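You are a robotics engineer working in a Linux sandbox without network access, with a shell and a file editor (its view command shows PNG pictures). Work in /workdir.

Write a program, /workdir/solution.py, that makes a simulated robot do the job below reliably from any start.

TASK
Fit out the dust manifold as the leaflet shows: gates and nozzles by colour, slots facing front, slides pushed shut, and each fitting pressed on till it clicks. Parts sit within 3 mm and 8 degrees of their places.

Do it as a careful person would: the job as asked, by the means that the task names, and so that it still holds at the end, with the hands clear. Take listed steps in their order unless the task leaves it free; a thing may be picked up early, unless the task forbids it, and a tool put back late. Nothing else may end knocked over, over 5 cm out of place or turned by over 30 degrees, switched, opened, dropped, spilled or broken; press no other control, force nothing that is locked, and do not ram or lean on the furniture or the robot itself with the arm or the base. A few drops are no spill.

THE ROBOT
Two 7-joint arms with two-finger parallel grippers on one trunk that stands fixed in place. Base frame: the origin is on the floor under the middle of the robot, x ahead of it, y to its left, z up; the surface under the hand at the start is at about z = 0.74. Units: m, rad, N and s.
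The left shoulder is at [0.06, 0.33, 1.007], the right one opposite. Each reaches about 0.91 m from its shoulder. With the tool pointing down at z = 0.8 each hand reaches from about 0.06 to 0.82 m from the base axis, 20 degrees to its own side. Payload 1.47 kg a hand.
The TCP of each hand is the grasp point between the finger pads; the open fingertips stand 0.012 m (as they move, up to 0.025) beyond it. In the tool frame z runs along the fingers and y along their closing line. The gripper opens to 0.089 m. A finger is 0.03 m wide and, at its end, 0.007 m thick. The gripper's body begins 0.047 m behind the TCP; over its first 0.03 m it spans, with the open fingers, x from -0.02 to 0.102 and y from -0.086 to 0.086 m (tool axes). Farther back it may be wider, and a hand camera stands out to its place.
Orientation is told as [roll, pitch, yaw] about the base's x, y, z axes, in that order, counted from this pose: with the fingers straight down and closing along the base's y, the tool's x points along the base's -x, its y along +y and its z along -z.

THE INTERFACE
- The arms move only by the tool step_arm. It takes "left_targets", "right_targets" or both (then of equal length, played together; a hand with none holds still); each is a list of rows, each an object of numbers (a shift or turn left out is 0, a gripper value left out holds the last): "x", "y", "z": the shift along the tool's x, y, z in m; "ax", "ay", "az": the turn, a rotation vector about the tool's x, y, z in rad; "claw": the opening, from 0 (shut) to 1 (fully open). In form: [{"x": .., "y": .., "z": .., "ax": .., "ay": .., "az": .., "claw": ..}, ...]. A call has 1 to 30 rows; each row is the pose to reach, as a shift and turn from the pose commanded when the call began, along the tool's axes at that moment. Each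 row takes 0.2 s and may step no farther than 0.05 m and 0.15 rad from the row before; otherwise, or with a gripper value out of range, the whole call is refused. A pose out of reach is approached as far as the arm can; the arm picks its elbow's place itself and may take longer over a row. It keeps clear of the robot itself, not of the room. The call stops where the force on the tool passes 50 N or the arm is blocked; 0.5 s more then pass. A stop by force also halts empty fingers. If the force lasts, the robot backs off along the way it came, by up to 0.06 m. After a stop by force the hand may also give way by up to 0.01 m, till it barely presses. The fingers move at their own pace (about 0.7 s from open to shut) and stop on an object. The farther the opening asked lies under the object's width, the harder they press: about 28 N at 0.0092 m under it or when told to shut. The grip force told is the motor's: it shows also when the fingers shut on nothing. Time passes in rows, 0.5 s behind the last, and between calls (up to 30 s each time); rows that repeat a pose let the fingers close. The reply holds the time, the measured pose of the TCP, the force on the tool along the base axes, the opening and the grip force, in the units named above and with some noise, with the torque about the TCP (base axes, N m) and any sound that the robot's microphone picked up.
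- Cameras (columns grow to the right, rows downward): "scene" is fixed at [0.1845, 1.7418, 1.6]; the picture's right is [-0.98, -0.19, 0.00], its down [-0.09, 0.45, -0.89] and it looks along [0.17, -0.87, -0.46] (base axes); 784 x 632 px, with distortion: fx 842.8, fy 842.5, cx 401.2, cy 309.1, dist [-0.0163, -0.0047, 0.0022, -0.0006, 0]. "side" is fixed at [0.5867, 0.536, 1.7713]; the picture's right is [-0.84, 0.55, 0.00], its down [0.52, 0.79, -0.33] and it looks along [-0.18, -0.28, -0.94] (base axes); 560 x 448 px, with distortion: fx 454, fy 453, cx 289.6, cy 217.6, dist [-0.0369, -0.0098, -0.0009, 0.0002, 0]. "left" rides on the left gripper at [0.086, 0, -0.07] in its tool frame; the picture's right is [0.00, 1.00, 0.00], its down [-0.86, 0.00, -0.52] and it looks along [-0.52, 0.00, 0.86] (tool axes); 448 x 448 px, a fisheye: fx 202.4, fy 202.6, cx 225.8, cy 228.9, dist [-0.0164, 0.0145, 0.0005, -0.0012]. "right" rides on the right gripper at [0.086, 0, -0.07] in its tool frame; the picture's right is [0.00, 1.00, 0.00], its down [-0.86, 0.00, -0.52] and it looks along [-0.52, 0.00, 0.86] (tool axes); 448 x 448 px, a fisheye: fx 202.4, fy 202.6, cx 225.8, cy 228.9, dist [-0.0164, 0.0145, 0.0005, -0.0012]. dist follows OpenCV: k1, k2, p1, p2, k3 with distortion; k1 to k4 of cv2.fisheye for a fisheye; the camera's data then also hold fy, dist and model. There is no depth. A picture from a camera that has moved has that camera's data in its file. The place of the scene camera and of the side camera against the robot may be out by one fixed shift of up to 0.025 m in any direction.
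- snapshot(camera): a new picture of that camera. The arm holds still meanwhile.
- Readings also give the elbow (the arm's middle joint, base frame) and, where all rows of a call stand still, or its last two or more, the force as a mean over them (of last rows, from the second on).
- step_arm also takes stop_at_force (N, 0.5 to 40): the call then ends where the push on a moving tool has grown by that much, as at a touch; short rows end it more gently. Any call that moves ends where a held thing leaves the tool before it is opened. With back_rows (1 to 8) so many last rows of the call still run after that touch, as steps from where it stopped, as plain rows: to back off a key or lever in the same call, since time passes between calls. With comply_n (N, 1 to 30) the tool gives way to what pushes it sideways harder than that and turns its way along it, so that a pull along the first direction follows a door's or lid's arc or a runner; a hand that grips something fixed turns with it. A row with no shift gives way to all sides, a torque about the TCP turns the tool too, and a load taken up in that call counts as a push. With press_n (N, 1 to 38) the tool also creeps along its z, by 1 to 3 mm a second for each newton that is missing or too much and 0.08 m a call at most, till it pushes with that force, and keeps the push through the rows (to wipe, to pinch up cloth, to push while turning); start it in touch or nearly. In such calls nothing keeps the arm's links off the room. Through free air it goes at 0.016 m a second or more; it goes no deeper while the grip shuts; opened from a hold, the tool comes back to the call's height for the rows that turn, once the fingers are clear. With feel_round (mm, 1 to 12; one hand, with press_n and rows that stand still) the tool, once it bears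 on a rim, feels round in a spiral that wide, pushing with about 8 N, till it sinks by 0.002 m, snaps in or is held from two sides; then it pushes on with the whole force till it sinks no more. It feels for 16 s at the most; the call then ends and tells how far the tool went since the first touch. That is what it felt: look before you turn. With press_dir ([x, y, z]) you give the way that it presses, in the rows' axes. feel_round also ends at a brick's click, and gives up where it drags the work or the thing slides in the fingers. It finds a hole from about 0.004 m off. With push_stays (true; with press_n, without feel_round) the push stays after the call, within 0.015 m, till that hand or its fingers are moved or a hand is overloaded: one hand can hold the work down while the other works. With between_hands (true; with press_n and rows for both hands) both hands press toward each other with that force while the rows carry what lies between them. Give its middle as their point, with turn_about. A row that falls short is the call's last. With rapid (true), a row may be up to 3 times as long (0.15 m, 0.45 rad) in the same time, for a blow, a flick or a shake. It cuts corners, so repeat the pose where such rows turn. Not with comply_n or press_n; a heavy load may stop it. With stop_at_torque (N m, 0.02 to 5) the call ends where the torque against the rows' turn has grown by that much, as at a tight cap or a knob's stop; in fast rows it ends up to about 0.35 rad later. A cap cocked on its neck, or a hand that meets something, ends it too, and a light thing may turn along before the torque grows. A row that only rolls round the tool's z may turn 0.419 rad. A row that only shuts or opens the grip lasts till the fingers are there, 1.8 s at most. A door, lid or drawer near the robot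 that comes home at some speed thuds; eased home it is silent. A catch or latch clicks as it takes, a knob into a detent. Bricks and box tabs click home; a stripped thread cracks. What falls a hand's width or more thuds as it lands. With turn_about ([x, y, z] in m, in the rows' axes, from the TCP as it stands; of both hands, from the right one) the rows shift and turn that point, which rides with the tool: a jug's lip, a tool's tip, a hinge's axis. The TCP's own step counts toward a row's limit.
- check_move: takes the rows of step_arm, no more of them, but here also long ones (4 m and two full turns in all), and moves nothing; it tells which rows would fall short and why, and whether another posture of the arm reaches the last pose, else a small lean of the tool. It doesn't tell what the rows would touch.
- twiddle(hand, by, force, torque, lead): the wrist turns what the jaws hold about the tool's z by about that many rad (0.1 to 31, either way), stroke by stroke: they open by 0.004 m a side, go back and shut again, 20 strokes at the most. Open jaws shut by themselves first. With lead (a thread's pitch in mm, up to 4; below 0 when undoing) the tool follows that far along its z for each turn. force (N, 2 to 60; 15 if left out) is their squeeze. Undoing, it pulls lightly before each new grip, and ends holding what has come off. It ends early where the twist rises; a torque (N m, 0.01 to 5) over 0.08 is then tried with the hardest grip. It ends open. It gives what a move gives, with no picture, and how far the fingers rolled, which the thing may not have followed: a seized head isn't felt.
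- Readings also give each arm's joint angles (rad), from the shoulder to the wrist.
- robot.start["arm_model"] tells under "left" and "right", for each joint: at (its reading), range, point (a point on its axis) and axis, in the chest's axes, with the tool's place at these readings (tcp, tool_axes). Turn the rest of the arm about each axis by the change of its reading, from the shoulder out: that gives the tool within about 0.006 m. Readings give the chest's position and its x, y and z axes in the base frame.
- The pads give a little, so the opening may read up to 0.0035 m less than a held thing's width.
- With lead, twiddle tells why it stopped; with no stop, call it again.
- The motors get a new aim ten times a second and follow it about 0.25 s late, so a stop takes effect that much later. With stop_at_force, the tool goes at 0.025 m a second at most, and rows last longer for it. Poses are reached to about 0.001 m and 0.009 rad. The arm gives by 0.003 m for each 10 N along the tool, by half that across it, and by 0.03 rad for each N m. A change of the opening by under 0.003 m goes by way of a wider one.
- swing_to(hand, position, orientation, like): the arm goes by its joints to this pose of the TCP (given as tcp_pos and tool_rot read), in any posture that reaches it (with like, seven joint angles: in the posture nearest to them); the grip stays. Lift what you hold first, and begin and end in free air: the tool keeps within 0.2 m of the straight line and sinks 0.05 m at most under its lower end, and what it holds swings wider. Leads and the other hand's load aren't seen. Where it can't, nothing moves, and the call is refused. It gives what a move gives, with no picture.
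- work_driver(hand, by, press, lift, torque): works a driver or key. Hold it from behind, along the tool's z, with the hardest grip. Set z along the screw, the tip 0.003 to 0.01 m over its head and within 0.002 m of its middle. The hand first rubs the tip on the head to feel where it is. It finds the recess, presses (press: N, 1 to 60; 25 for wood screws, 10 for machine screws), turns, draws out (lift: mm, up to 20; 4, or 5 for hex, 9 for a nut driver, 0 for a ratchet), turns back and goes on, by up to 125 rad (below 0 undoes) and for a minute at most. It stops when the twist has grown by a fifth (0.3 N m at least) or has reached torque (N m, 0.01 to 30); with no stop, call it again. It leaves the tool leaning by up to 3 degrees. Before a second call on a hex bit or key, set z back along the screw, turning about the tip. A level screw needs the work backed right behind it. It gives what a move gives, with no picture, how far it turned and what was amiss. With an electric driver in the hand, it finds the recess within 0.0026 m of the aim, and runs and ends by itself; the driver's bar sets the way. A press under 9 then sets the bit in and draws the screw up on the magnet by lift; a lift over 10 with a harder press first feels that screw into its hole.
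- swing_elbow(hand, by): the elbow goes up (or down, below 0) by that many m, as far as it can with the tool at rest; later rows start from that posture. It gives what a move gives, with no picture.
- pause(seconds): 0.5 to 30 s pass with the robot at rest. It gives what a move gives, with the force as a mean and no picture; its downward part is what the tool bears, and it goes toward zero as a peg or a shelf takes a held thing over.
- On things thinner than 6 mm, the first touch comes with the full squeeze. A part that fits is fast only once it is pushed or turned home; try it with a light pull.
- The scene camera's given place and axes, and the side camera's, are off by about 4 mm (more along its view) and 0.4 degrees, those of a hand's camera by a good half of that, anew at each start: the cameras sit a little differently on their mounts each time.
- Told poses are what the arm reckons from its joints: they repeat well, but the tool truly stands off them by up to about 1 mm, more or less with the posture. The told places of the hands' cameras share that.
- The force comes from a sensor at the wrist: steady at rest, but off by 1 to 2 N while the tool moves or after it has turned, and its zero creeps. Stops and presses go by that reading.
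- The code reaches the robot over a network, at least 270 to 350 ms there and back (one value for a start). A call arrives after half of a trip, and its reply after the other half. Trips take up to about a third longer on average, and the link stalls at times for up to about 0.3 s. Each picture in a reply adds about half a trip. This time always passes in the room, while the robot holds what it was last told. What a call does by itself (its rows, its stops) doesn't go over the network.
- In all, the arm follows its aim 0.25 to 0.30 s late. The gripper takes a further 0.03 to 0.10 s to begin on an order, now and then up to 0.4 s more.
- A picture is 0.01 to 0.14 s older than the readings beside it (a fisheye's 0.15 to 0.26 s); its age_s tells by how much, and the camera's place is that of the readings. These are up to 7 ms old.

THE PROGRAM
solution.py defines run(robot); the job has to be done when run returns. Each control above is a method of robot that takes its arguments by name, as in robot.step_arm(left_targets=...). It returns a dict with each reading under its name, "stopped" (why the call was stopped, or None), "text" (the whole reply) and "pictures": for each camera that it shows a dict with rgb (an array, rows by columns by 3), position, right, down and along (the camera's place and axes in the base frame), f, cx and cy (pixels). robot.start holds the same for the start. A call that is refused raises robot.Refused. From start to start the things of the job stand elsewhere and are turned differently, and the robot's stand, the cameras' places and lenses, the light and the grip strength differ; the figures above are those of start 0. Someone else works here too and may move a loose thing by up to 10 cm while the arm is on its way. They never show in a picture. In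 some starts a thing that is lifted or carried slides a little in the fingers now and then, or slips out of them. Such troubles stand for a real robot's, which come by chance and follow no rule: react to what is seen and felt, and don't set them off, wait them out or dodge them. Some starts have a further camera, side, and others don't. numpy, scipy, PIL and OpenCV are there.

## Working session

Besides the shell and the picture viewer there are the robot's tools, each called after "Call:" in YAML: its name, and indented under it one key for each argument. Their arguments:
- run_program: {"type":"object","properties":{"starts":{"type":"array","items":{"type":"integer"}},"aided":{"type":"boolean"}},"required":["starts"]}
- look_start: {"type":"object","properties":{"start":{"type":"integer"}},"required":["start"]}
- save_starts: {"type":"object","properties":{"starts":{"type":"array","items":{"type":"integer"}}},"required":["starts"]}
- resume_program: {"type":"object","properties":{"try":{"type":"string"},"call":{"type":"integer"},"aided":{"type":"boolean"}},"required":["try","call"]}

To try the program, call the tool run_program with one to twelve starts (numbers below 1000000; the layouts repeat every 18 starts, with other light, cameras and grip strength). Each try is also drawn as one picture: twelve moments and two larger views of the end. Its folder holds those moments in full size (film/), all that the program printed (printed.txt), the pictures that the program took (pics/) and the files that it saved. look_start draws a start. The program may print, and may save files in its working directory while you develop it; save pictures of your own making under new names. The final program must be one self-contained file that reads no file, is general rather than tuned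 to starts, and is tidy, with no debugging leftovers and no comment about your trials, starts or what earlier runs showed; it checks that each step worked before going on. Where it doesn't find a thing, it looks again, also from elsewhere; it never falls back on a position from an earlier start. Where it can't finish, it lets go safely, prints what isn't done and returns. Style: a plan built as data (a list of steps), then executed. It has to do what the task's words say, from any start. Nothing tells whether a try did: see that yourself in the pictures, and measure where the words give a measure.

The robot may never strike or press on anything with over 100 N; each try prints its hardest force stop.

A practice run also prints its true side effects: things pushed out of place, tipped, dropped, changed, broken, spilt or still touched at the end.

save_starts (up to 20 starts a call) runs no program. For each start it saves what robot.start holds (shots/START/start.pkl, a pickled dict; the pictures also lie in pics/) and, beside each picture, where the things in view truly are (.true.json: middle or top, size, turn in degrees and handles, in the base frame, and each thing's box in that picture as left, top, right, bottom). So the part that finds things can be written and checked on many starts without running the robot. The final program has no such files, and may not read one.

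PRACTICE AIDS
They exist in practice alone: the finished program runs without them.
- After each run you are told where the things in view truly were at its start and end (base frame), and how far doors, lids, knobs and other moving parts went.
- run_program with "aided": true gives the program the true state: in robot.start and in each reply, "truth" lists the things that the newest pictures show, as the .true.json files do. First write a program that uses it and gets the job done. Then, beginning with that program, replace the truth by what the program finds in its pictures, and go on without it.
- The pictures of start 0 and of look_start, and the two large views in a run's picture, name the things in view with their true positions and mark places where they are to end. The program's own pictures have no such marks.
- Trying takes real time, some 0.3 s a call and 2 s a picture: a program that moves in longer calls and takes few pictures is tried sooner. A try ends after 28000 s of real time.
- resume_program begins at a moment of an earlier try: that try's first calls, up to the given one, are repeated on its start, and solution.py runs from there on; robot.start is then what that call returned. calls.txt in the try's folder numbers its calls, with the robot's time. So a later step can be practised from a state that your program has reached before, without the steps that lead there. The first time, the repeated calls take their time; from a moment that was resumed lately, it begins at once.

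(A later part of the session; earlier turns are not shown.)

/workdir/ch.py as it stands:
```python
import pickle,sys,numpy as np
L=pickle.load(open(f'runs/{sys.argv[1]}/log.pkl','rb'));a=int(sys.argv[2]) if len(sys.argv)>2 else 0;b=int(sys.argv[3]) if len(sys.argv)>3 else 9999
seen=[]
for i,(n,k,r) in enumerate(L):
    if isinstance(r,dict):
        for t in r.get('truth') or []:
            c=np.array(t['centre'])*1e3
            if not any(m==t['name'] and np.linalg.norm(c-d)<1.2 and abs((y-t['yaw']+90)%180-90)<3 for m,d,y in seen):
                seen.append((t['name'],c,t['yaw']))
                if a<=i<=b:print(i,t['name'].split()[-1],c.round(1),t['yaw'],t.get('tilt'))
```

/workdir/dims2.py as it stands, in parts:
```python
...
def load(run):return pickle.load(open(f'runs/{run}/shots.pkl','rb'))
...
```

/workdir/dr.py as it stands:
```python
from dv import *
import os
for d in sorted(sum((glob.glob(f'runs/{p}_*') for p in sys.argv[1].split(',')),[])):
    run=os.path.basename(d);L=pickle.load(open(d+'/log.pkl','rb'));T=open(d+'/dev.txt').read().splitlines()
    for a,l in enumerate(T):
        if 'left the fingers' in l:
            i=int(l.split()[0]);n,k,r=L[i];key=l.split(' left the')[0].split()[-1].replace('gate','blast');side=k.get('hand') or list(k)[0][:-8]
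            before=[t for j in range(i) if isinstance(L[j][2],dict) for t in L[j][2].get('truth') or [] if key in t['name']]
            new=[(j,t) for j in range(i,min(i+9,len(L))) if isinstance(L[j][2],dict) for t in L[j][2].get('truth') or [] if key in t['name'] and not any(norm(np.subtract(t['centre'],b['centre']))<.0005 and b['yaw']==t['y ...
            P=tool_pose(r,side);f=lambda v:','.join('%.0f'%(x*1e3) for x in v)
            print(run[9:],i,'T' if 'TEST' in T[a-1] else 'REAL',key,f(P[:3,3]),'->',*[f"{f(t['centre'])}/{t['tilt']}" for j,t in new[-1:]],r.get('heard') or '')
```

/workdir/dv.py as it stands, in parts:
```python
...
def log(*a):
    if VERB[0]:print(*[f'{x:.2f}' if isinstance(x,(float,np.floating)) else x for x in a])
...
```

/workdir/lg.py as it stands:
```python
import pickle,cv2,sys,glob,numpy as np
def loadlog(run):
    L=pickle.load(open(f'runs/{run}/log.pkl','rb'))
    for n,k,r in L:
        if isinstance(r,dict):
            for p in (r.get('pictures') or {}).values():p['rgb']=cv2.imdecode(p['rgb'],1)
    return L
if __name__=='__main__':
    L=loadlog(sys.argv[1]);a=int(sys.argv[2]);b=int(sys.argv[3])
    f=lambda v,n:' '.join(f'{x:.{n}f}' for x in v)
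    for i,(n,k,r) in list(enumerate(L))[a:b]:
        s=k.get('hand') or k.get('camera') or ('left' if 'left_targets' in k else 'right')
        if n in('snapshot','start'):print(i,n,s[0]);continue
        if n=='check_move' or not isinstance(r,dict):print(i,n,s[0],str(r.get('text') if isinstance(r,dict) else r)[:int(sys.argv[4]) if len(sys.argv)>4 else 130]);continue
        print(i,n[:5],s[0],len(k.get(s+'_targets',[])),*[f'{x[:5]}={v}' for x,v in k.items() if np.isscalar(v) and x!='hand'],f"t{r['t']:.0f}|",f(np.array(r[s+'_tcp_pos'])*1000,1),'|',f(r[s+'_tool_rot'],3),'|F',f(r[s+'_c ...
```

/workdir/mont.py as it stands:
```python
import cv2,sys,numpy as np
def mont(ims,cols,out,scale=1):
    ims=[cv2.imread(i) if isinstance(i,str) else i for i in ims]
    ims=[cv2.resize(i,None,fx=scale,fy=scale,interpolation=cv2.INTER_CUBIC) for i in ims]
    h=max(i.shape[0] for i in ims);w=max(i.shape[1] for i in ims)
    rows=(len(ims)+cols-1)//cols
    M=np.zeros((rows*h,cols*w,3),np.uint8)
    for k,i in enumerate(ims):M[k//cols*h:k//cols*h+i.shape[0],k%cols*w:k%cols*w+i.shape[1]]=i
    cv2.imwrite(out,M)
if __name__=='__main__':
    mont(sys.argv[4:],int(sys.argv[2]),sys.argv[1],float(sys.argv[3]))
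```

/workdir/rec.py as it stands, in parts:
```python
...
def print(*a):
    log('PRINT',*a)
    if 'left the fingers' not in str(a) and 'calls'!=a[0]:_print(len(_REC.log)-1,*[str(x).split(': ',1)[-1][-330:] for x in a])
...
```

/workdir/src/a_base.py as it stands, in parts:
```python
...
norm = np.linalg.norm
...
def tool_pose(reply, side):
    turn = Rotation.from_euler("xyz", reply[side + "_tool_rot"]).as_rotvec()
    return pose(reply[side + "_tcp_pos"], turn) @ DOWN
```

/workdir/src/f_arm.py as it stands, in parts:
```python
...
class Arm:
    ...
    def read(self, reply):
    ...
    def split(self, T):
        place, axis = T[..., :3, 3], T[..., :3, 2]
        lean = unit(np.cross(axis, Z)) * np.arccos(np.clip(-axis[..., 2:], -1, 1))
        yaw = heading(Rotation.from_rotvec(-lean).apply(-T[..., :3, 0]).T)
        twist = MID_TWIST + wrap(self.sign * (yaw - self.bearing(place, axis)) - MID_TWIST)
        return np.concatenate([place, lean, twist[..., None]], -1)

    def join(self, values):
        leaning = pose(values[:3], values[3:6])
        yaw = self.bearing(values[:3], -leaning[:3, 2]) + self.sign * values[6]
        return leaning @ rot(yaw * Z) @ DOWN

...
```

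Call:
run_program:
  starts: [34,35,36,37,38,39,40,41,42,43,44,45]
  aided: true

```text
start 34: the program ran to its end; ended at 1508 s after 546 calls; force stops 0; side effects: none; picture: runs/013_start34/film.png
truly, at the start (base frame, m): gate slide middle [0.592, 0.181, 0.751], turned 103.0 degrees; gate slide middle [0.635, 0.11, 0.751], turned -83.0 degrees; gate slide middle [0.594, 0.021, 0.751], turned 167.0 degrees; blast gate middle [0.576, 0.294, 0.765], turned -85.0 degrees; hose nozzle middle [0.548, -0.153, 0.769], turned -80.0 degrees; blast gate middle [0.647, 0.495, 0.765], turned -97.0 degrees; hose nozzle middle [0.637, -0.085, 0.767], turned -89.0 degrees; blast gate middle [0.564, 0.373, 0.765], turned -90.0 degrees; hose nozzle middle [0.534, -0.303, 0.765], turned -48.0 degrees; pipe end cap middle [0.696, 0.33, 0.773], turned 48.0 degrees; vacuum hose cuff middle [0.701, -0.271, 0.773], turned 48.0 degrees; pipe rest middle [0.696, 0.33, 0.746], turned -61.0 degrees
truly, at the end (base frame, m): gate slide middle [0.591, 0.181, 0.751], turned 103.0 degrees; gate slide middle [0.635, 0.11, 0.751], turned -83.0 degrees; gate slide middle [0.563, 0.089, 0.762], turned -131.0 degrees; blast gate middle [0.74, 0.185, 0.839], turned -90.0 degrees; hose nozzle middle [0.548, -0.153, 0.769], turned -80.0 degrees; blast gate middle [0.74, 0.09, 0.839], turned -90.0 degrees; hose nozzle middle [0.637, -0.085, 0.767], turned -89.0 degrees; blast gate middle [0.74, -0.005, 0.839], turned -90.0 degrees; hose nozzle middle [0.534, -0.303, 0.765], turned -48.0 degrees; pipe end cap middle [0.696, 0.33, 0.773], turned 48.0 degrees; vacuum hose cuff middle [0.701, -0.271, 0.773], turned 48.0 degrees
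244 the red gate's slide could not be taken
319 the red gate's slide could not be taken
394 the red gate's slide could not be taken
469 the red gate's slide could not be taken
544 the red gate's slide could not be taken
546 shut the red gate with a slide; shut the yellow gate with a slide; shut the blue gate with a slide; press on the red nozzle; press on the yellow nozzle; press on the blue nozzle; press on the end cap; press on the hose cuff; look the work over; take the hands clear

start 35: the program ran to its end; ended at 1516 s after 542 calls; force stops 0; side effects: none; picture: runs/013_start35/film.png
truly, at the start (base frame, m): gate slide middle [0.455, 0.287, 0.751], turned -85.0 degrees; gate slide middle [0.565, 0.202, 0.751], turned -125.0 degrees; gate slide middle [0.508, 0.085, 0.751], turned -96.0 degrees; blast gate middle [0.548, 0.369, 0.765], turned -89.0 degrees; hose nozzle middle [0.493, -0.089, 0.769], turned -74.0 degrees; blast gate middle [0.664, 0.567, 0.765], turned 177.0 degrees; hose nozzle middle [0.592, 0.054, 0.767], turned -97.0 degrees; blast gate middle [0.466, 0.396, 0.765], turned -85.0 degrees; hose nozzle middle [0.607, -0.106, 0.765], turned -69.0 degrees; pipe end cap middle [0.674, 0.44, 0.773], turned -19.0 degrees; vacuum hose cuff middle [0.71, -0.085, 0.773], turned 11.0 degrees; pipe rest middle [0.71, -0.085, 0.746], turned -94.0 degrees
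truly, at the end (base frame, m): gate slide middle [0.684, 0.19, 0.848], turned -90.0 degrees; gate slide middle [0.684, 0.095, 0.848], turned -90.0 degrees; gate slide middle [0.684, 0.285, 0.848], turned -90.0 degrees; blast gate middle [0.69, 0.285, 0.839], turned -90.0 degrees; hose nozzle middle [0.69, 0.285, 0.876], turned -44.0 degrees; blast gate middle [0.69, 0.19, 0.839], turned -90.0 degrees; hose nozzle middle [0.69, 0.19, 0.873], turned -69.0 degrees; blast gate middle [0.69, 0.095, 0.839], turned -90.0 degrees; hose nozzle middle [0.69, 0.095, 0.871], turned -58.0 degrees; pipe end cap middle [0.69, 0.354, 0.782], turned 0.0 degrees; vacuum hose cuff middle [0.69, 0.014, 0.782], turned 0.0 degrees
99 the red gate did not click
132 the red gate went on without a click: it may be the wrong way round
231 the yellow gate went on without a click: it may be the wrong way round
542 The manifold is fitted out.

start 36: the program ran to its end; ended at 1561 s after 575 calls; force stops 0; side effects: none; picture: runs/013_start36/film.png
truly, at the start (base frame, m): gate slide middle [0.406, 0.336, 0.751], turned -180.0 degrees; gate slide middle [0.37, 0.238, 0.751], turned -70.0 degrees; gate slide middle [0.474, 0.254, 0.751], turned -51.0 degrees; blast gate middle [0.515, 0.477, 0.765], turned -169.0 degrees; hose nozzle middle [0.476, 0.117, 0.769], turned 119.0 degrees; blast gate middle [0.409, 0.665, 0.765], turned -81.0 degrees; hose nozzle middle [0.52, 0.037, 0.767], turned 10.0 degrees; blast gate middle [0.387, 0.424, 0.765], turned -55.0 degrees; hose nozzle middle [0.478, -0.114, 0.765], turned 133.0 degrees; pipe end cap middle [0.555, 0.603, 0.773], turned 9.0 degrees; vacuum hose cuff middle [0.611, -0.011, 0.773], turned -13.0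 degrees; pipe rest middle [0.611, -0.011, 0.746], turned -118.0 degrees
truly, at the end (base frame, m): gate slide middle [0.584, 0.145, 0.848], turned -90.0 degrees; gate slide middle [0.584, 0.24, 0.848], turned -89.0 degrees; gate slide middle [0.584, 0.335, 0.848], turned -90.0 degrees; blast gate middle [0.59, 0.335, 0.839], turned -90.0 degrees; hose nozzle middle [0.59, 0.335, 0.875], turned 150.0 degrees; blast gate middle [0.59, 0.24, 0.839], turned -89.0 degrees; hose nozzle middle [0.59, 0.24, 0.873], turned 79.0 degrees; blast gate middle [0.59, 0.145, 0.839], turned -90.0 degrees; hose nozzle middle [0.59, 0.145, 0.871], turned 161.0 degrees; pipe end cap middle [0.59, 0.404, 0.782], turned 179.0 degrees; vacuum hose cuff middle [0.59, 0.064, 0.782], turned 0.0 degrees; pipe rest middle [0.555, 0.603, 0.746], turned -101.0 degrees
253 the yellow gate went on without a click: it may be the wrong way round
575 The manifold is fitted out.

start 37: the program ran to its end; ended at 939 s after 373 calls; force stops 0; side effects: none; picture: runs/013_start37/film.png
truly, at the start (base frame, m): gate slide middle [0.341, 0.246, 0.751], turned -59.0 degrees; gate slide middle [0.482, 0.256, 0.751], turned -117.0 degrees; gate slide middle [0.357, 0.143, 0.751], turned -113.0 degrees; blast gate middle [0.496, 0.381, 0.765], turned -14.0 degrees; hose nozzle middle [0.363, -0.153, 0.769], turned -68.0 degrees; blast gate middle [0.337, 0.516, 0.765], turned -108.0 degrees; hose nozzle middle [0.346, 0.04, 0.767], turned -116.0 degrees; blast gate middle [0.415, 0.38, 0.765], turned 0.0 degrees; hose nozzle middle [0.449, -0.093, 0.765], turned 143.0 degrees; pipe end cap middle [0.478, 0.503, 0.773], turned 13.0 degrees; vacuum hose cuff middle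 [0.524, -0.206, 0.773], turned 28.0 degrees; pipe rest middle [0.524, -0.206, 0.746], turned -76.0 degrees
truly, at the end (base frame, m): gate slide middle [0.534, 0.14, 0.848], turned -90.0 degrees; gate slide middle [0.534, 0.235, 0.848], turned -90.0 degrees; gate slide middle [0.534, 0.046, 0.848], turned -90.0 degrees; blast gate middle [0.54, 0.235, 0.839], turned -90.0 degrees; hose nozzle middle [0.54, 0.235, 0.875], turned -24.0 degrees; blast gate middle [0.54, 0.14, 0.839], turned -90.0 degrees; hose nozzle middle [0.54, 0.14, 0.873], turned -100.0 degrees; blast gate middle [0.54, 0.045, 0.839], turned -90.0 degrees; hose nozzle middle [0.54, 0.045, 0.871], turned 144.0 degrees; pipe end cap middle [0.54, 0.304, 0.782], turned 0.0 degrees; vacuum hose cuff middle [0.54, -0.036, 0.782], turned 0.0 degrees; pipe rest middle [0.478, 0.503, 0.746], turned -97.0 degrees
119 the red gate's slide has slid too far in the fingers
373 The manifold is fitted out.

start 38: the program ran to its end; ended at 1129 s after 432 calls; force stops 0; side effects: none; picture: runs/013_start38/film.png
truly, at the start (base frame, m): gate slide middle [0.566, 0.188, 0.751], turned -68.0 degrees; gate slide middle [0.61, 0.036, 0.751], turned 9.0 degrees; gate slide middle [0.528, 0.06, 0.751], turned 94.0 degrees; blast gate middle [0.47, 0.331, 0.765], turned -103.0 degrees; hose nozzle middle [0.586, -0.139, 0.769], turned -120.0 degrees; blast gate middle [0.59, 0.391, 0.765], turned -80.0 degrees; hose nozzle middle [0.454, -0.023, 0.767], turned -62.0 degrees; blast gate middle [0.591, 0.301, 0.765], turned -59.0 degrees; hose nozzle middle [0.629, -0.231, 0.765], turned 130.0 degrees; pipe end cap middle [0.664, 0.536, 0.773], turned 32.0 degrees; vacuum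 hose cuff middle [0.689, -0.131, 0.773], turned 26.0 degrees
truly, at the end (base frame, m): gate slide middle [0.685, 0.045, 0.848], turned -89.0 degrees; gate slide middle [0.684, 0.14, 0.848], turned -90.0 degrees; gate slide middle [0.684, 0.235, 0.848], turned -90.0 degrees; blast gate middle [0.69, 0.235, 0.839], turned -90.0 degrees; hose nozzle middle [0.691, 0.235, 0.876], turned -89.0 degrees; blast gate middle [0.69, 0.14, 0.839], turned -90.0 degrees; hose nozzle middle [0.689, 0.14, 0.874], turned -29.0 degrees; blast gate middle [0.69, 0.045, 0.839], turned -89.0 degrees; hose nozzle middle [0.69, 0.045, 0.871], turned 176.0 degrees; pipe end cap middle [0.69, 0.304, 0.782], turned 0.0 degrees; vacuum hose cuff middle [0.69, -0.036, 0.782], turned 0.0 degrees
160 the blue gate went on without a click: it may be the wrong way round
432 The manifold is fitted out.

start 39: the program ran to its end; ended at 1098 s after 410 calls; force stops 0; side effects: none; picture: runs/013_start39/film.png
truly, at the start (base frame, m): gate slide middle [0.602, 0.004, 0.751], turned 131.0 degrees; gate slide middle [0.553, 0.145, 0.751], turned 21.0 degrees; gate slide middle [0.485, 0.058, 0.751], turned 167.0 degrees; blast gate middle [0.597, 0.259, 0.765], turned 150.0 degrees; hose nozzle middle [0.472, -0.263, 0.769], turned -70.0 degrees; blast gate middle [0.57, 0.449, 0.765], turned -96.0 degrees; hose nozzle middle [0.476, -0.135, 0.767], turned -128.0 degrees; blast gate middle [0.484, 0.304, 0.765], turned -146.0 degrees; hose nozzle middle [0.608, -0.329, 0.765], turned 70.0 degrees; pipe end cap middle [0.712, 0.393, 0.773], turned -8.0 degrees; vacuum hose cuff middle [0.59, -0.224, 0.773], turned 46.0 degrees; pipe rest middle [0.59, -0.224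, 0.746], turned -58.0 degrees
truly, at the end (base frame, m): gate slide middle [0.684, 0.04, 0.848], turned -90.0 degrees; gate slide middle [0.684, -0.055, 0.848], turned -90.0 degrees; gate slide middle [0.684, 0.135, 0.848], turned -90.0 degrees; blast gate middle [0.69, 0.135, 0.839], turned -90.0 degrees; hose nozzle middle [0.69, 0.135, 0.875], turned 20.0 degrees; blast gate middle [0.69, 0.04, 0.839], turned -90.0 degrees; hose nozzle middle [0.69, 0.04, 0.873], turned -143.0 degrees; blast gate middle [0.69, -0.055, 0.839], turned -90.0 degrees; hose nozzle middle [0.691, -0.055, 0.872], turned 116.0 degrees; pipe end cap middle [0.69, 0.204, 0.782], turned 0.0 degrees; vacuum hose cuff middle [0.69, -0.136, 0.782], turned 0.0 degrees
410 The manifold is fitted out.

start 40: the program ran to its end; ended at 1476 s after 537 calls; force stops 0; side effects: none; picture: runs/013_start40/film.png
truly, at the start (base frame, m): gate slide middle [0.562, 0.105, 0.751], turned 47.0 degrees; gate slide middle [0.659, 0.099, 0.751], turned -22.0 degrees; gate slide middle [0.555, -0.061, 0.751], turned -153.0 degrees; blast gate middle [0.629, 0.236, 0.765], turned -65.0 degrees; hose nozzle middle [0.616, -0.159, 0.769], turned -97.0 degrees; blast gate middle [0.598, 0.443, 0.765], turned -128.0 degrees; hose nozzle middle [0.644, -0.075, 0.767], turned -56.0 degrees; blast gate middle [0.53, 0.292, 0.765], turned -87.0 degrees; hose nozzle middle [0.535, -0.368, 0.765], turned 175.0 degrees; pipe end cap middle [0.753, 0.367, 0.773], turned 37.0 degrees; vacuum hose cuff middle [0.707, -0.273, 0.773], turned 47.0 degrees; pipe rest middle [0.707, -0.273, 0.746], turned -57.0 degrees
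truly, at the end (base frame, m): gate slide middle [0.734, 0.04, 0.848], turned -90.0 degrees; gate slide middle [0.735, -0.055, 0.848], turned -90.0 degrees; gate slide middle [0.734, 0.135, 0.848], turned -90.0 degrees; blast gate middle [0.74, 0.135, 0.839], turned -90.0 degrees; hose nozzle middle [0.74, 0.135, 0.875], turned -66.0 degrees; blast gate middle [0.74, 0.04, 0.839], turned -90.0 degrees; hose nozzle middle [0.74, 0.04, 0.873], turned -114.0 degrees; blast gate middle [0.74, -0.055, 0.839], turned -90.0 degrees; hose nozzle middle [0.74, -0.055, 0.871], turned -140.0 degrees; pipe end cap middle [0.74, 0.204, 0.782], turned -180.0 degrees; vacuum hose cuff middle [0.74, -0.136, 0.782], turned 0.0 degrees
363 the end cap went on without a click: it may be the wrong way round
398 the end cap went on without a click: it may be the wrong way round
433 the end cap went on without a click: it may be the wrong way round
468 the end cap went on without a click: it may be the wrong way round
537 The manifold is fitted out.

start 41: the program ran to its end; ended at 1201 s after 445 calls; force stops 0; side effects: none; picture: runs/013_start41/film.png
truly, at the start (base frame, m): gate slide middle [0.384, 0.269, 0.751], turned -62.0 degrees; gate slide middle [0.43, 0.174, 0.751], turned -74.0 degrees; gate slide middle [0.513, 0.013, 0.751], turned -153.0 degrees; blast gate middle [0.491, 0.338, 0.765], turned -120.0 degrees; hose nozzle middle [0.382, -0.143, 0.769], turned -112.0 degrees; blast gate middle [0.362, 0.523, 0.765], turned -29.0 degrees; hose nozzle middle [0.379, -0.022, 0.767], turned 26.0 degrees; blast gate middle [0.405, 0.373, 0.765], turned -87.0 degrees; hose nozzle middle [0.518, -0.155, 0.765], turned 173.0 degrees;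 pipe end cap middle [0.543, 0.488, 0.773], turned 10.0 degrees; vacuum hose cuff middle [0.509, -0.252, 0.773], turned 9.0 degrees; pipe rest middle [0.509, -0.252, 0.746], turned -95.0 degrees; leaflet middle [0.779, 0.076, 0.873], turned -80.0 degrees
truly, at the end (base frame, m): gate slide middle [0.584, 0.14, 0.848], turned -90.0 degrees; gate slide middle [0.584, 0.045, 0.848], turned -90.0 degrees; gate slide middle [0.584, 0.235, 0.848], turned -90.0 degrees; blast gate middle [0.59, 0.235, 0.839], turned -90.0 degrees; hose nozzle middle [0.591, 0.235, 0.876], turned -53.0 degrees; blast gate middle [0.59, 0.14, 0.839], turned -90.0 degrees; hose nozzle middle [0.59, 0.14, 0.873], turned 41.0 degrees; blast gate middle [0.59, 0.045, 0.839], turned -90.0 degrees; hose nozzle middle [0.591, 0.045, 0.872], turned -173.0 degrees; pipe end cap middle [0.59, 0.304, 0.782], turned 0.0 degrees; vacuum hose cuff middle [0.59, -0.036, 0.782], turned 1.0 degrees; pipe rest middle [0.543, 0.488, 0.746], turned -99.0 degrees
57 the yellow gate is not in sight
378 the end cap went on without a click: it may be the wrong way round
445 The manifold is fitted out.

start 42: the program ran to its end; ended at 1460 s after 520 calls; force stops 0; side effects: none; picture: runs/013_start42/film.png
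truly, at the start (base frame, m): gate slide middle [0.469, 0.148, 0.751], turned -77.0 degrees; gate slide middle [0.562, 0.085, 0.751], turned 48.0 degrees; gate slide middle [0.456, 0.006, 0.751], turned 151.0 degrees; blast gate middle [0.63, 0.179, 0.765], turned -99.0 degrees; hose nozzle middle [0.602, -0.166, 0.769], turned -118.0 degrees; blast gate middle [0.636, 0.385, 0.765], turned -116.0 degrees; hose nozzle middle [0.518, -0.146, 0.767], turned 72.0 degrees; blast gate middle [0.45, 0.245, 0.765], turned -120.0 degrees; hose nozzle middle [0.64, -0.362, 0.765], turned 97.0 degrees; pipe end cap middle [0.744, 0.417, 0.773], turned -3.0 degrees; vacuum hose cuff middle [0.731, -0.324, 0.773], turned 11.0 degrees
truly, at the end (base frame, m): gate slide middle [0.685, -0.055, 0.848], turned -90.0 degrees; gate slide middle [0.684, 0.04, 0.848], turned -89.0 degrees; gate slide middle [0.684, 0.135, 0.848], turned -90.0 degrees; blast gate middle [0.69, 0.135, 0.839], turned -90.0 degrees; hose nozzle middle [0.69, 0.135, 0.875], turned -73.0 degrees; blast gate middle [0.69, 0.04, 0.839], turned -89.0 degrees; hose nozzle middle [0.69, 0.04, 0.873], turned 45.0 degrees; blast gate middle [0.69, -0.055, 0.839], turned -90.0 degrees; hose nozzle middle [0.69, -0.055, 0.871], turned -106.0 degrees; pipe end cap middle [0.69, 0.204, 0.782], turned 0.0 degrees; vacuum hose cuff middle [0.715, -0.202, 0.766], turned -91.0 degrees
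157 the blue gate went on without a click: it may be the wrong way round
423 the hose cuff is not in sight
446 the hose cuff is not in sight
520 The manifold is fitted out.

start 43: the program ran to its end; ended at 1689 s after 731 calls; force stops 0; side effects: dm nozzle red on the floor; picture: runs/013_start43/film.png
truly, at the start (base frame, m): gate slide middle [0.442, 0.291, 0.751], turned -116.0 degrees; gate slide middle [0.334, 0.149, 0.751], turned -33.0 degrees; gate slide middle [0.49, -0.021, 0.751], turned -88.0 degrees; blast gate middle [0.439, 0.379, 0.765], turned 80.0 degrees; hose nozzle middle [0.348, -0.097, 0.769], turned -57.0 degrees; blast gate middle [0.502, 0.571, 0.765], turned -116.0 degrees; hose nozzle middle [0.415, 0.003, 0.767], turned -7.0 degrees; blast gate middle [0.313, 0.384, 0.765], turned -61.0 degrees; hose nozzle middle [0.435, -0.271, 0.765], turned -119.0 degrees; pipe end cap middle [0.558, 0.465, 0.773], turned 41.0 degrees; vacuum hose cuff middle [0.59, -0.089, 0.773], turned 25.0 degrees; pipe rest middle [0.59, -0.089, 0.746], turned -79.0 degrees
truly, at the end (base frame, m): gate slide middle [0.534, 0.14, 0.848], turned -90.0 degrees; gate slide middle [0.534, 0.046, 0.848], turned -90.0 degrees; gate slide middle [0.534, 0.235, 0.848], turned -90.0 degrees; blast gate middle [0.54, 0.235, 0.839], turned -90.0 degrees; hose nozzle middle [0.483, 0.226, 0.021], turned -153.0 degrees; blast gate middle [0.54, 0.14, 0.839], turned -90.0 degrees; hose nozzle middle [0.54, 0.14, 0.873], turned -29.0 degrees; blast gate middle [0.54, 0.045, 0.839], turned -90.0 degrees; hose nozzle middle [0.54, 0.045, 0.871], turned -134.0 degrees; pipe end cap middle [0.54, 0.304, 0.782], turned -180.0 degrees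; vacuum hose cuff middle [0.54, -0.036, 0.782], turned 0.0 degrees; pipe rest middle [0.558, 0.465, 0.746], turned -69.0 degrees
314 the red gate's slide has slid too far in the fingers
484 the red nozzle is not in sight
529 the red nozzle is not in sight
731 The manifold is fitted out.

start 44: the program ran to its end; ended at 1229 s after 467 calls; force stops 0; side effects: none; picture: runs/013_start44/film.png
truly, at the start (base frame, m): gate slide middle [0.52, 0.359, 0.751], turned 127.0 degrees; gate slide middle [0.546, 0.234, 0.751], turned -114.0 degrees; gate slide middle [0.563, 0.018, 0.751], turned 94.0 degrees; blast gate middle [0.495, 0.44, 0.765], turned -88.0 degrees; hose nozzle middle [0.435, -0.008, 0.769], turned -83.0 degrees; blast gate middle [0.544, 0.648, 0.765], turned 38.0 degrees; hose nozzle middle [0.462, 0.078, 0.767], turned 134.0 degrees; blast gate middle [0.533, 0.53, 0.765], turned -40.0 degrees; hose nozzle middle [0.429, -0.153, 0.765], turned 43.0 degrees; pipe end cap middle [0.653, 0.574, 0.773], turned 6.0 degrees; vacuum hose cuff middle [0.703, -0.057, 0.773], turned 18.0 degrees; pipe rest middle [0.703, -0.057, 0.746], turned -86.0 degrees
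truly, at the end (base frame, m): gate slide middle [0.634, 0.145, 0.848], turned -90.0 degrees; gate slide middle [0.634, 0.24, 0.848], turned -90.0 degrees; gate slide middle [0.634, 0.335, 0.848], turned -90.0 degrees; blast gate middle [0.64, 0.335, 0.839], turned -90.0 degrees; hose nozzle middle [0.64, 0.335, 0.875], turned -35.0 degrees; blast gate middle [0.64, 0.24, 0.839], turned -90.0 degrees; hose nozzle middle [0.64, 0.24, 0.873], turned 146.0 degrees; blast gate middle [0.64, 0.145, 0.839], turned -90.0 degrees; hose nozzle middle [0.64, 0.145, 0.871], turned 89.0 degrees; pipe end cap middle [0.64, 0.404, 0.782], turned 180.0 degrees; vacuum hose cuff middle [0.169, -0.048, 0.073], turned 76.0 degrees
352 the hose cuff is not in sight
393 the hose cuff is not in sight
467 The manifold is fitted out.

start 45: the program ran to its end; ended at 1059 s after 394 calls; force stops 0; side effects: none; picture: runs/013_start45/film.png
truly, at the start (base frame, m): gate slide middle [0.571, 0.325, 0.751], turned -149.0 degrees; gate slide middle [0.537, 0.195, 0.751], turned -108.0 degrees; gate slide middle [0.559, 0.081, 0.751], turned -77.0 degrees; blast gate middle [0.611, 0.418, 0.765], turned -97.0 degrees; hose nozzle middle [0.52, -0.111, 0.769], turned -119.0 degrees; blast gate middle [0.645, 0.64, 0.765], turned -70.0 degrees; hose nozzle middle [0.478, 0.047, 0.767], turned 109.0 degrees; blast gate middle [0.447, 0.492, 0.765], turned -82.0 degrees; hose nozzle middle [0.595, -0.242, 0.765], turned -114.0 degrees; pipe end cap middle [0.704, 0.517, 0.773], turned 57.0 degrees; vacuum hose cuff middle [0.625, -0.121, 0.773], turned 0.0 degrees; pipe rest middle [0.625, -0.121, 0.746], turned -105.0 degrees
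truly, at the end (base frame, m): gate slide middle [0.684, 0.19, 0.848], turned -90.0 degrees; gate slide middle [0.684, 0.095, 0.848], turned -89.0 degrees; gate slide middle [0.684, 0.285, 0.848], turned -90.0 degrees; blast gate middle [0.69, 0.285, 0.839], turned -90.0 degrees; hose nozzle middle [0.691, 0.285, 0.876], turned -91.0 degrees; blast gate middle [0.69, 0.19, 0.839], turned -90.0 degrees; hose nozzle middle [0.69, 0.19, 0.874], turned 137.0 degrees; blast gate middle [0.69, 0.095, 0.839], turned -89.0 degrees; hose nozzle middle [0.69, 0.095, 0.872], turned 172.0 degrees; pipe end cap middle [0.69, 0.354, 0.782], turned 0.0 degrees; vacuum hose cuff middle [0.69, 0.014, 0.782], turned 0.0 degrees
114 the blue gate went on without a click: it may be the wrong way round
334 the end cap went on without a click: it may be the wrong way round
394 The manifold is fitted out.
```

```bash
cd /workdir; python dr.py 013 | cut -c1-70 | paste - - ; awk '$1>=330 && $1<=400' runs/013_start40/dev.txt | cut -c1-170
```

```text
34 47 T blast 648,212,857 -> 630,232,767/5 	34 94 T blast 668,90,885 -> 661,78,767/6 thud
34 163 T slide 606,114,831 -> 563,89,762/90 	35 46 T blast 607,301,866 -> 601,341,768/115 
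35 199 T blast 624,218,905 -> 466,398,765/0 	35 334 REAL slide 417,279,797 -> 452,285,751/0 
35 373 T slide 562,95,900 -> 556,41,751/0 thud	35 467 T nozzle 612,22,906 -> 616,-2,765/0 
36 58 T blast 520,347,880 -> 448,389,769/62 	36 123 T slide 361,341,831 -> 401,331,751/0 
36 213 REAL blast 497,330,858 -> 492,462,765/180 	36 336 REAL slide 466,335,903 -> 495,313,751/0 
36 380 REAL slide 336,225,797 -> 370,238,751/0 	36 463 T nozzle 520,223,936 -> 509,177,767/0 thud
36 538 T cuff 590,4,809 -> 603,-8,777/99 	37 166 T slide 398,155,853 -> 405,179,753/4 
37 205 T slide 396,66,856 -> 410,84,751/0 	37 319 T cap 532,377,807 -> 512,413,767/90 
38 48 T blast 598,250,859 -> 592,301,765/0 	38 118 T blast 614,82,894 -> 609,209,768/115 thud
38 241 REAL slide 585,94,839 -> 559,67,751/0 	38 395 T cuff 687,-96,817 -> 693,-149,773/90 
39 147 T slide 576,22,908 -> 579,36,751/0 thud	39 218 T nozzle 619,134,941 -> 597,105,769/0 
39 294 T cap 691,260,805 -> 692,257,767/90 	39 335 T cuff 689,-197,805 -> 656,-258,771/167 
40 179 T slide 634,19,907 -> 674,-36,742/160 thud	41 132 T slide 468,178,831 -> 494,213,742/160 
41 214 T slide 440,163,805 -> 436,203,754/7 	41 335 T cap 590,360,804 -> 575,416,754/180 
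42 70 T blast 617,39,884 -> 554,-86,768/65 	42 128 REAL blast 692,-56,878 -> 570,10,765/180 
42 263 T slide 548,-35,858 -> 565,-22,751/0 	42 344 T nozzle 617,-55,935 -> 532,-241,763/99 thud
42 403 T cuff 700,-235,805 -> 715,-202,766/0 	42 448 REAL skip: 299,-580,1053 -> 
42 448 REAL skip: 299,-580,1053 -> 	42 448 REAL skip: 299,-580,1053 -> 
330  at grasp blue nozzle 0.94 [0.24 0.46 0] 0.24 None
334  manifold off [-0.02 -0.55 -0.79]
334  held 0.91 [0.06 0.03 0.08] [0.08 -0.12 -0.03] 0.93 [-0 -0.03 0.21] [-0 -0.4 -0]
336  left [-0.14 -0.34 -5.5] 
337  press 13 0.45 snap
341  manifold off [0.18 -0.32 -0.63]
341 SEATED blue nozzle 0.90 [0.12 0.05 0.45] [0.01 0.02 -0.02]
346  plan left 3.01 1596 [-0.17 -0.05 4.8] [-0.18 -0.26 4.8] [-10.9 0 17.1] 54.00
348  see end cap 0.88 [-0.6 0.35 0] 2.01 1
351  at grasp end cap 0.75 [0.79 -0.36 0] 0.37 None
355  manifold off [0.16 0.22 -0.22]
355  held 0.75 [-0.36 -0.19 0.1] [0.02 0.09 0.06] 0.77 [-0.43 -0.17 0.15] [0 0.4 -0]
357  left [-0.16 -1.4 -0.45] 
358  press 13 1.16 
359  press 19 1.16 
360  press 25 1.06 
363 PRINT press on the end cap: the end cap went on without a click: it may be the wrong way round
364  plan left 1.85 2 [0 0 1.2] [-0.15 0.09 4.5] [-10.6 -0.17 17.0] 54.00
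374 found end cap 0.85 [591.4 86.1 767.0] [-1.0 0 0] 0
377  see end cap 0.81 [-0.13 0.27 0] 1.43 0
377  votes [1.2 -1.2]
379  plan left 1.85 1088 [-0.15 0.08 4.5] [-0.18 -0.26 4.8] [-7.0 0 16.4] 54.00
382  see end cap 0.81 [-0.13 0.62 0] 0.19 0
385  at grasp end cap 0.72 [0.23 0.07 0] -1.26 None
390  manifold off [0.43 0.12 -0.04]
390  held 0.73 [-0.67 -0.09 -0.12] [0.01 -0.02 0.05] 0.73 [-0.37 -0.18 -0.28] [0 -1.1 0]
392  left [-0.21 -1.4 0.3] 
393  press 13 0.88 
394  press 19 0.88 
395  press 25 1.08 
398 PRINT press on the end cap: the end cap went on without a click: it may be the wrong way round
399  plan left 1.86 2 [0 0 1.2] [-0.15 0.09 4.5] [-7.1 -0.08 17.0] 54.00Traceback (most recent call last):
  File "/workdir/dr.py", line 10, in <module>
    P=tool_pose(r,side);f=lambda v:','.join('%.0f'%(x*1e3) for x in v)
  File "src/a_base.py", line 75, in tool_pose
    turn = Rotation.from_euler("xyz", reply[side + "_tool_rot"]).as_rotvec()
                                      ~~~~~^^^^^^^^^^^^^^^^^^^^
KeyError: '_tool_rot'
```

```bash
cd /workdir && python lg.py 013_start40 354 364 | cut -c1-150; python lg.py 013_start40 490 502 | cut -c1-150; python ch.py 013_start40 353 364;python ch.py 013_start40 490 502; for s in 41 45 35 36 37 38 39 42 43 44; do python - $s <<'E'
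import sys,re
T=open(f'runs/013_start{sys.argv[1]}/dev.txt').read().splitlines();on=0;o=[]
for l in T:
    if 'at grasp' in l:on='cap' in l
    if on and re.search(' (left \[|press [0-9]|round \[)',l):o.append(l)
print(sys.argv[1],' | '.join(o))
E
done 2>/dev/null
```

```text
354 step_ l 15 t950| 736.9 261.3 801.6 | 0.263 -0.166 -1.618 |F -0 -0 -0 |g53.6 |q -0.1 0.7 0.2 1.6 0.1 0.6 1.5  
355 snapshot l
356 step_ l 4 t953| 736.9 251.9 792.3 | 0.263 -0.166 -1.620 |F -0 0 -0 |g53.6 |q -0.1 0.8 0.2 1.6 0.1 0.6 1.5  
357 step_ l 15 stop_=7 t957| 737.0 223.3 792.5 | 0.263 -0.166 -1.618 |F -1 3 0 |g53.6 |q 0.0 0.8 0.2 1.6 0.1 0.6 1.6  
358 step_ l 7 stop_=13 t959| 736.8 223.1 792.5 | 0.262 -0.164 -1.609 |F -4 10 1 |g53.6 |q 0.0 0.8 0.1 1.6 0.1 0.6 1.6  
359 step_ l 9 stop_=19 t962| 736.8 223.1 792.6 | 0.262 -0.164 -1.609 |F -4 10 2 |g53.6 |q 0.0 0.8 0.1 1.6 0.1 0.6 1.6  
360 step_ l 10 stop_=25 t965| 736.8 223.0 792.6 | 0.260 -0.164 -1.607 |F -5 12 2 |g53.6 |q -0.0 0.8 0.2 1.6 0.0 0.6 1.6  
361 step_ l 3 stop_=3 t967| 736.9 223.4 792.6 | 0.263 -0.171 -1.615 |F -0 0 -0 |g53.6 |q -0.0 0.8 0.2 1.6 0.1 0.6 1.6  stopped in row 3 (left hand): 
362 step_ l 6 stop_=7 t969| 736.6 228.9 792.5 | 0.263 -0.171 -1.615 |F 0 0 -0 |g53.6 |q -0.0 0.8 0.2 1.6 0.1 0.6 1.6  
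363 step_ l 12 stop_=25 t972| 737.6 252.4 793.3 | 0.263 -0.171 -1.615 |F 0 -0 -0 |g53.6 |q -0.1 0.8 0.2 1.6 0.1 0.6 1.5  
490 snapshot l
491 step_ l 1 t1358| 598.6 101.9 774.3 | 0.002 -0.174 -2.098 |F -0 -0 -0 |g53.6 |q 0.8 0.7 -0.5 1.7 0.6 0.9 1.0  
492 step_ l 5 t1360| 598.6 102.1 804.6 | 0.002 -0.174 -2.098 |F 0 0 -1 |g53.6 |q 0.8 0.7 -0.5 1.7 0.6 1.0 1.0  
493 swing l 0 by=0.15 t1361| 598.6 102.0 804.5 | 0.002 -0.174 -2.098 |F 0 -0 -1 |g53.6 |q 0.7 0.7 -0.5 1.7 0.6 1.0 1.0  
494 step_ l 24 t1367| 738.0 261.1 799.1 | 0.267 -0.169 -1.616 |F -0 1 -1 |g53.6 |q 0.4 0.8 -0.5 1.5 0.8 0.7 1.1  
495 snapshot l
496 step_ l 4 t1370| 738.4 251.3 789.0 | 0.267 -0.169 -1.616 |F -0 0 -0 |g53.6 |q 0.4 0.8 -0.5 1.5 0.8 0.7 1.1  
497 step_ l 15 stop_=7 t1374| 738.0 239.3 788.9 | 0.267 -0.169 -1.618 |F -1 -1 -0 |g53.6 |q 0.5 0.8 -0.5 1.5 0.8 0.7 1.2  stopped in row 11 (left hand
498 step_ l 6 press=12 feel_=4 t1377| 737.3 221.5 789.0 | 0.265 -0.161 -1.607 |F -1 -0 -0 |g53.6 |q 0.5 0.8 -0.5 1.5 0.7 0.7 1.2 snap stopped in row 6
499 step_ l 1 t1378| 737.8 222.3 789.4 | 0.265 -0.160 -1.609 |F 0 -0 -0 |g66.5 |q 0.5 0.8 -0.5 1.5 0.7 0.7 1.2  
500 step_ l 15 stop_=7 t1382| 718.7 234.2 860.9 | 0.265 -0.160 -1.609 |F -0 -0 -0 |g66.5 |q 0.5 0.7 -0.5 1.6 0.7 0.8 1.3  
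501 step_ l 1 t1383| 718.7 234.4 860.7 | 0.265 -0.160 -1.609 |F -0 -0 -0 |g88.3 |q 0.5 0.7 -0.5 1.6 0.7 0.8 1.3  
353 cap [752. 367. 803.] 20.0 90
354 cap [740. 244. 791.] -180.0 90
356 cap [740. 234. 782.] -180.0 90
357 cap [740. 206. 782.] -180.0 90
362 cap [740. 211. 782.] 179.0 90
363 cap [741. 235. 783.] 179.0 90
497 cap [740. 222. 782.] 180.0 90
498 cap [740. 204. 782.] -180.0 90
41 372  left [0.25 -0.92 0.03]  | 373  press 13 0.52  | 374  press 19 0.42  | 375  press 25 -2.08  | 405  left [0.08 -0.88 0.29]  | 406  press 13 0.08  | 407  press 19 -0.72 snap
45 328  left [0.04 -2.0 -0.96]  | 329  press 13 0.84  | 330  press 19 0.84  | 331  press 25 0.64  | 358  left [-0.12 -0.46 0.19]  | 359  press 13 0.16  | 360  press 19 -0.04  | 361  press 25 -0.84 snap
35 506  left [-0.22 -1.2 -0.31]  | 507  press 13 0.53  | 508  press 19 0.53  | 509  press 25 -0.27 snap
36 520  left [0.15 -1.6 -0.31]  | 521  press 13 0.05 snap
37 339  left [-0 -0.29 -0.18]  | 340  press 13 -0.01  | 341  press 19 -0.21  | 342  press 25 -1.11 snap
38 375  left [0.16 -1.9 -0]  | 376  press 13 1.48  | 377  press 19 1.48  | 378  press 25 0.58 snap
39 315  left [-0.02 -1.0 0.12]  | 316  press 13 0.71  | 317  press 19 0.71  | 318  press 25 -0.29 snap
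42 384  left [-0.05 -2.8 0.47]  | 385  press 13 2.43  | 386  press 19 1.53 snap
43 622  left [0.06 -2.3 0.05]  | 623  press 13 0.86 snap
44 317  left [-0.05 -1.1 -0.25]  | 318  press 13 0.46  | 319  press 19 -0.34 snap
```

```bash
cd /workdir && cat > t21.py <<'E'
from dv import *
for d in sorted(sum((glob.glob(f'runs/{p}*') for p in sys.argv[1].split(',')),[])):
    L=pickle.load(open(d+'/log.pkl','rb'));cmd=None;out=[]
    for i,(n,k,r) in enumerate(L):
        if n!='step_arm' or not isinstance(r,dict):continue
        s='left' if 'left_targets' in k else 'right';T=tool_pose(r,s);row=k[s+'_targets'][-1]
        if 'stop_at_force' not in k or r['stopped'] and k['stop_at_force']==7:
            cmd=T[:3,3].copy()
            if len(out)>1:print(d[5:],i,'lean%.1f'%np.arccos(-T[2,2]),*out)
            out=[];continue
        cmd=cmd+T[:3,:3]@[row[a] for a in 'xyz']
        if k['stop_at_force'] in(13,19,25):
            lag=cmd-T[:3,3];F=np.array(r[s+'_contact_force']);ax=abs(lag).argmax()
            out.append('|%d %s%.1f F%.0f%s%s'%(k['stop_at_force'],'xyz'[ax],abs(lag[ax])*1e3,norm(F),' stop'*bool(r['stopped']),' SNAP'*bool(r.get('heard'))))
E
python t21.py 009,013_start3,013_start41 | head -50; python - <<'E'
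import pickle
L=pickle.load(open('runs/013_start40/log.pkl','rb'));print(L[360][2]['text'][-700:]);print(L[360][1]['left_targets'][::3])
E
```

```text
009_start14 193 lean0.0 |13 z12.3 F0 stop |19 z25.1 F1 stop |25 z35.7 F18 SNAP
009_start14 251 lean0.0 |13 y9.0 F11 |19 y17.7 F20 SNAP
009_start4 239 lean0.3 |13 y8.9 F10 |19 y17.6 F19 SNAP
009_start6 262 lean0.0 |13 y9.0 F11 |19 y17.0 F20 SNAP
013_start34 73 lean0.2 |13 z9.7 F1 stop |19 z19.1 F14 SNAP
013_start35 81 lean1.1 |13 z10.5 F1 stop |19 z22.7 F1 stop |25 z36.2 F24 |25 z22.2 F1
013_start35 91 lean1.2 |13 z13.4 F1 stop |19 z28.2 F1 stop |25 z44.2 F3 stop |25 z43.5 F1
013_start35 101 lean0.1 |13 z11.9 F1 stop |19 z25.6 F1 stop |25 z40.8 F2 stop |25 z40.3 F1
013_start35 134 lean0.5 |13 z7.9 F1 stop |19 z16.9 F17 |25 z18.7 F20 |25 z14.0 F0
013_start35 233 lean1.0 |13 z9.7 F1 stop |19 z19.3 F16 |25 z21.1 F21 |25 z15.2 F0
013_start35 510 lean0.0 |13 y9.3 F10 |19 y9.8 F10 |25 y10.8 F12 SNAP
013_start36 244 lean0.0 |13 z9.7 F1 stop |19 z21.3 F1 stop |25 z34.7 F1 stop |25 z34.8 F1
013_start36 255 lean0.8 |13 z8.4 F3 stop |19 z17.4 F17 |25 z19.0 F21 |25 z14.6 F0
013_start37 304 lean0.0 |13 z8.3 F4 stop |19 z16.9 F11 SNAP
013_start37 343 lean0.0 |13 y7.4 F10 |19 y8.7 F12 |25 y9.8 F15 SNAP
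013_start38 162 lean0.7 |13 z7.1 F11 |19 z8.8 F14 |25 z10.6 F15 |25 z6.0 F1
013_start38 379 lean0.0 |13 y10.3 F11 |19 y10.2 F11 |25 y11.1 F11 SNAP
013_start39 319 lean0.0 |13 y8.0 F10 |19 y8.9 F11 |25 y9.7 F13 SNAP
013_start41 381 lean0.0 |13 y8.1 F10 |19 y8.9 F11 |25 y8.2 F10 |25 y6.4 F1
013_start41 408 lean0.0 |13 y7.5 F11 |19 y7.7 F12 SNAP
orce: [-5.3, 11.8, 1.9]
left_torque: [0.02, 0.04, -0.17]
left_finger_gap: 0.0536
left_grip_force: 28.0
left_joint angles: [-0.005, 0.77, 0.168, 1.552, 0.045, 0.555, 1.62]
left_elbow: [0.3009, 0.3232, 1.1808]
right_tcp_pos: [0.2995, -0.5798, 1.0521]
right_tool_rot: [0.004, -0.003, -2.005]
right_contact_force: [0.3, 0.7, 0.4]
right_torque: [-0.1, 0.05, 0.0]
right_finger_gap: 0.0888
right_grip_force: 0.0
right_joint angles: [-0.576, -0.464, -0.183, 2.232, -0.086, 1.365, -1.859]
right_elbow: [-0.017, -0.2919, 1.292]
left joints allow a turn about the tool's z of: [5.236, -1.92]
chest position: [-0.0003, 0.0001, 1.0071]
chest axes: [[1.0, 0.0, 0.0002], [0.0, 1.0, -0.0003], [-0.0002, 0.0003, 1.0]]
[{'x': 0.008541243227362924, 'y': 2.6414363768045845e-05, 'z': -0.0016016528954917453, 'ax': -2.203908468986916e-17, 'ay': -2.187556557600073e-18, 'az': 1.3738427398314865e-18}, {'x': 0.0050976649353572795, 'y': 2.6186234259317764e-05, 'z': -0.000995459378627106, 'ax': -2.203908468986916e-17, 'ay': -2.187556557600073e-18, 'az': 1.3738427398314865e-18}, {'x': 0.0016540866433516627, 'y': 2.5958104750589683e-05, 'z': -0.0003892658617625777, 'ax': -2.203908468986916e-17, 'ay': -2.187556557600073e-18, 'az': 1.3738427398314865e-18}, {'x': -0.001789491648653968, 'y': 2.5729975241861602e-05, 'z': 0.00021692765510206158, 'ax': -2.203908468986916e-17, 'ay': -2.187556557600073e-18, 'az': 1.3738427398314865e-18}]
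```

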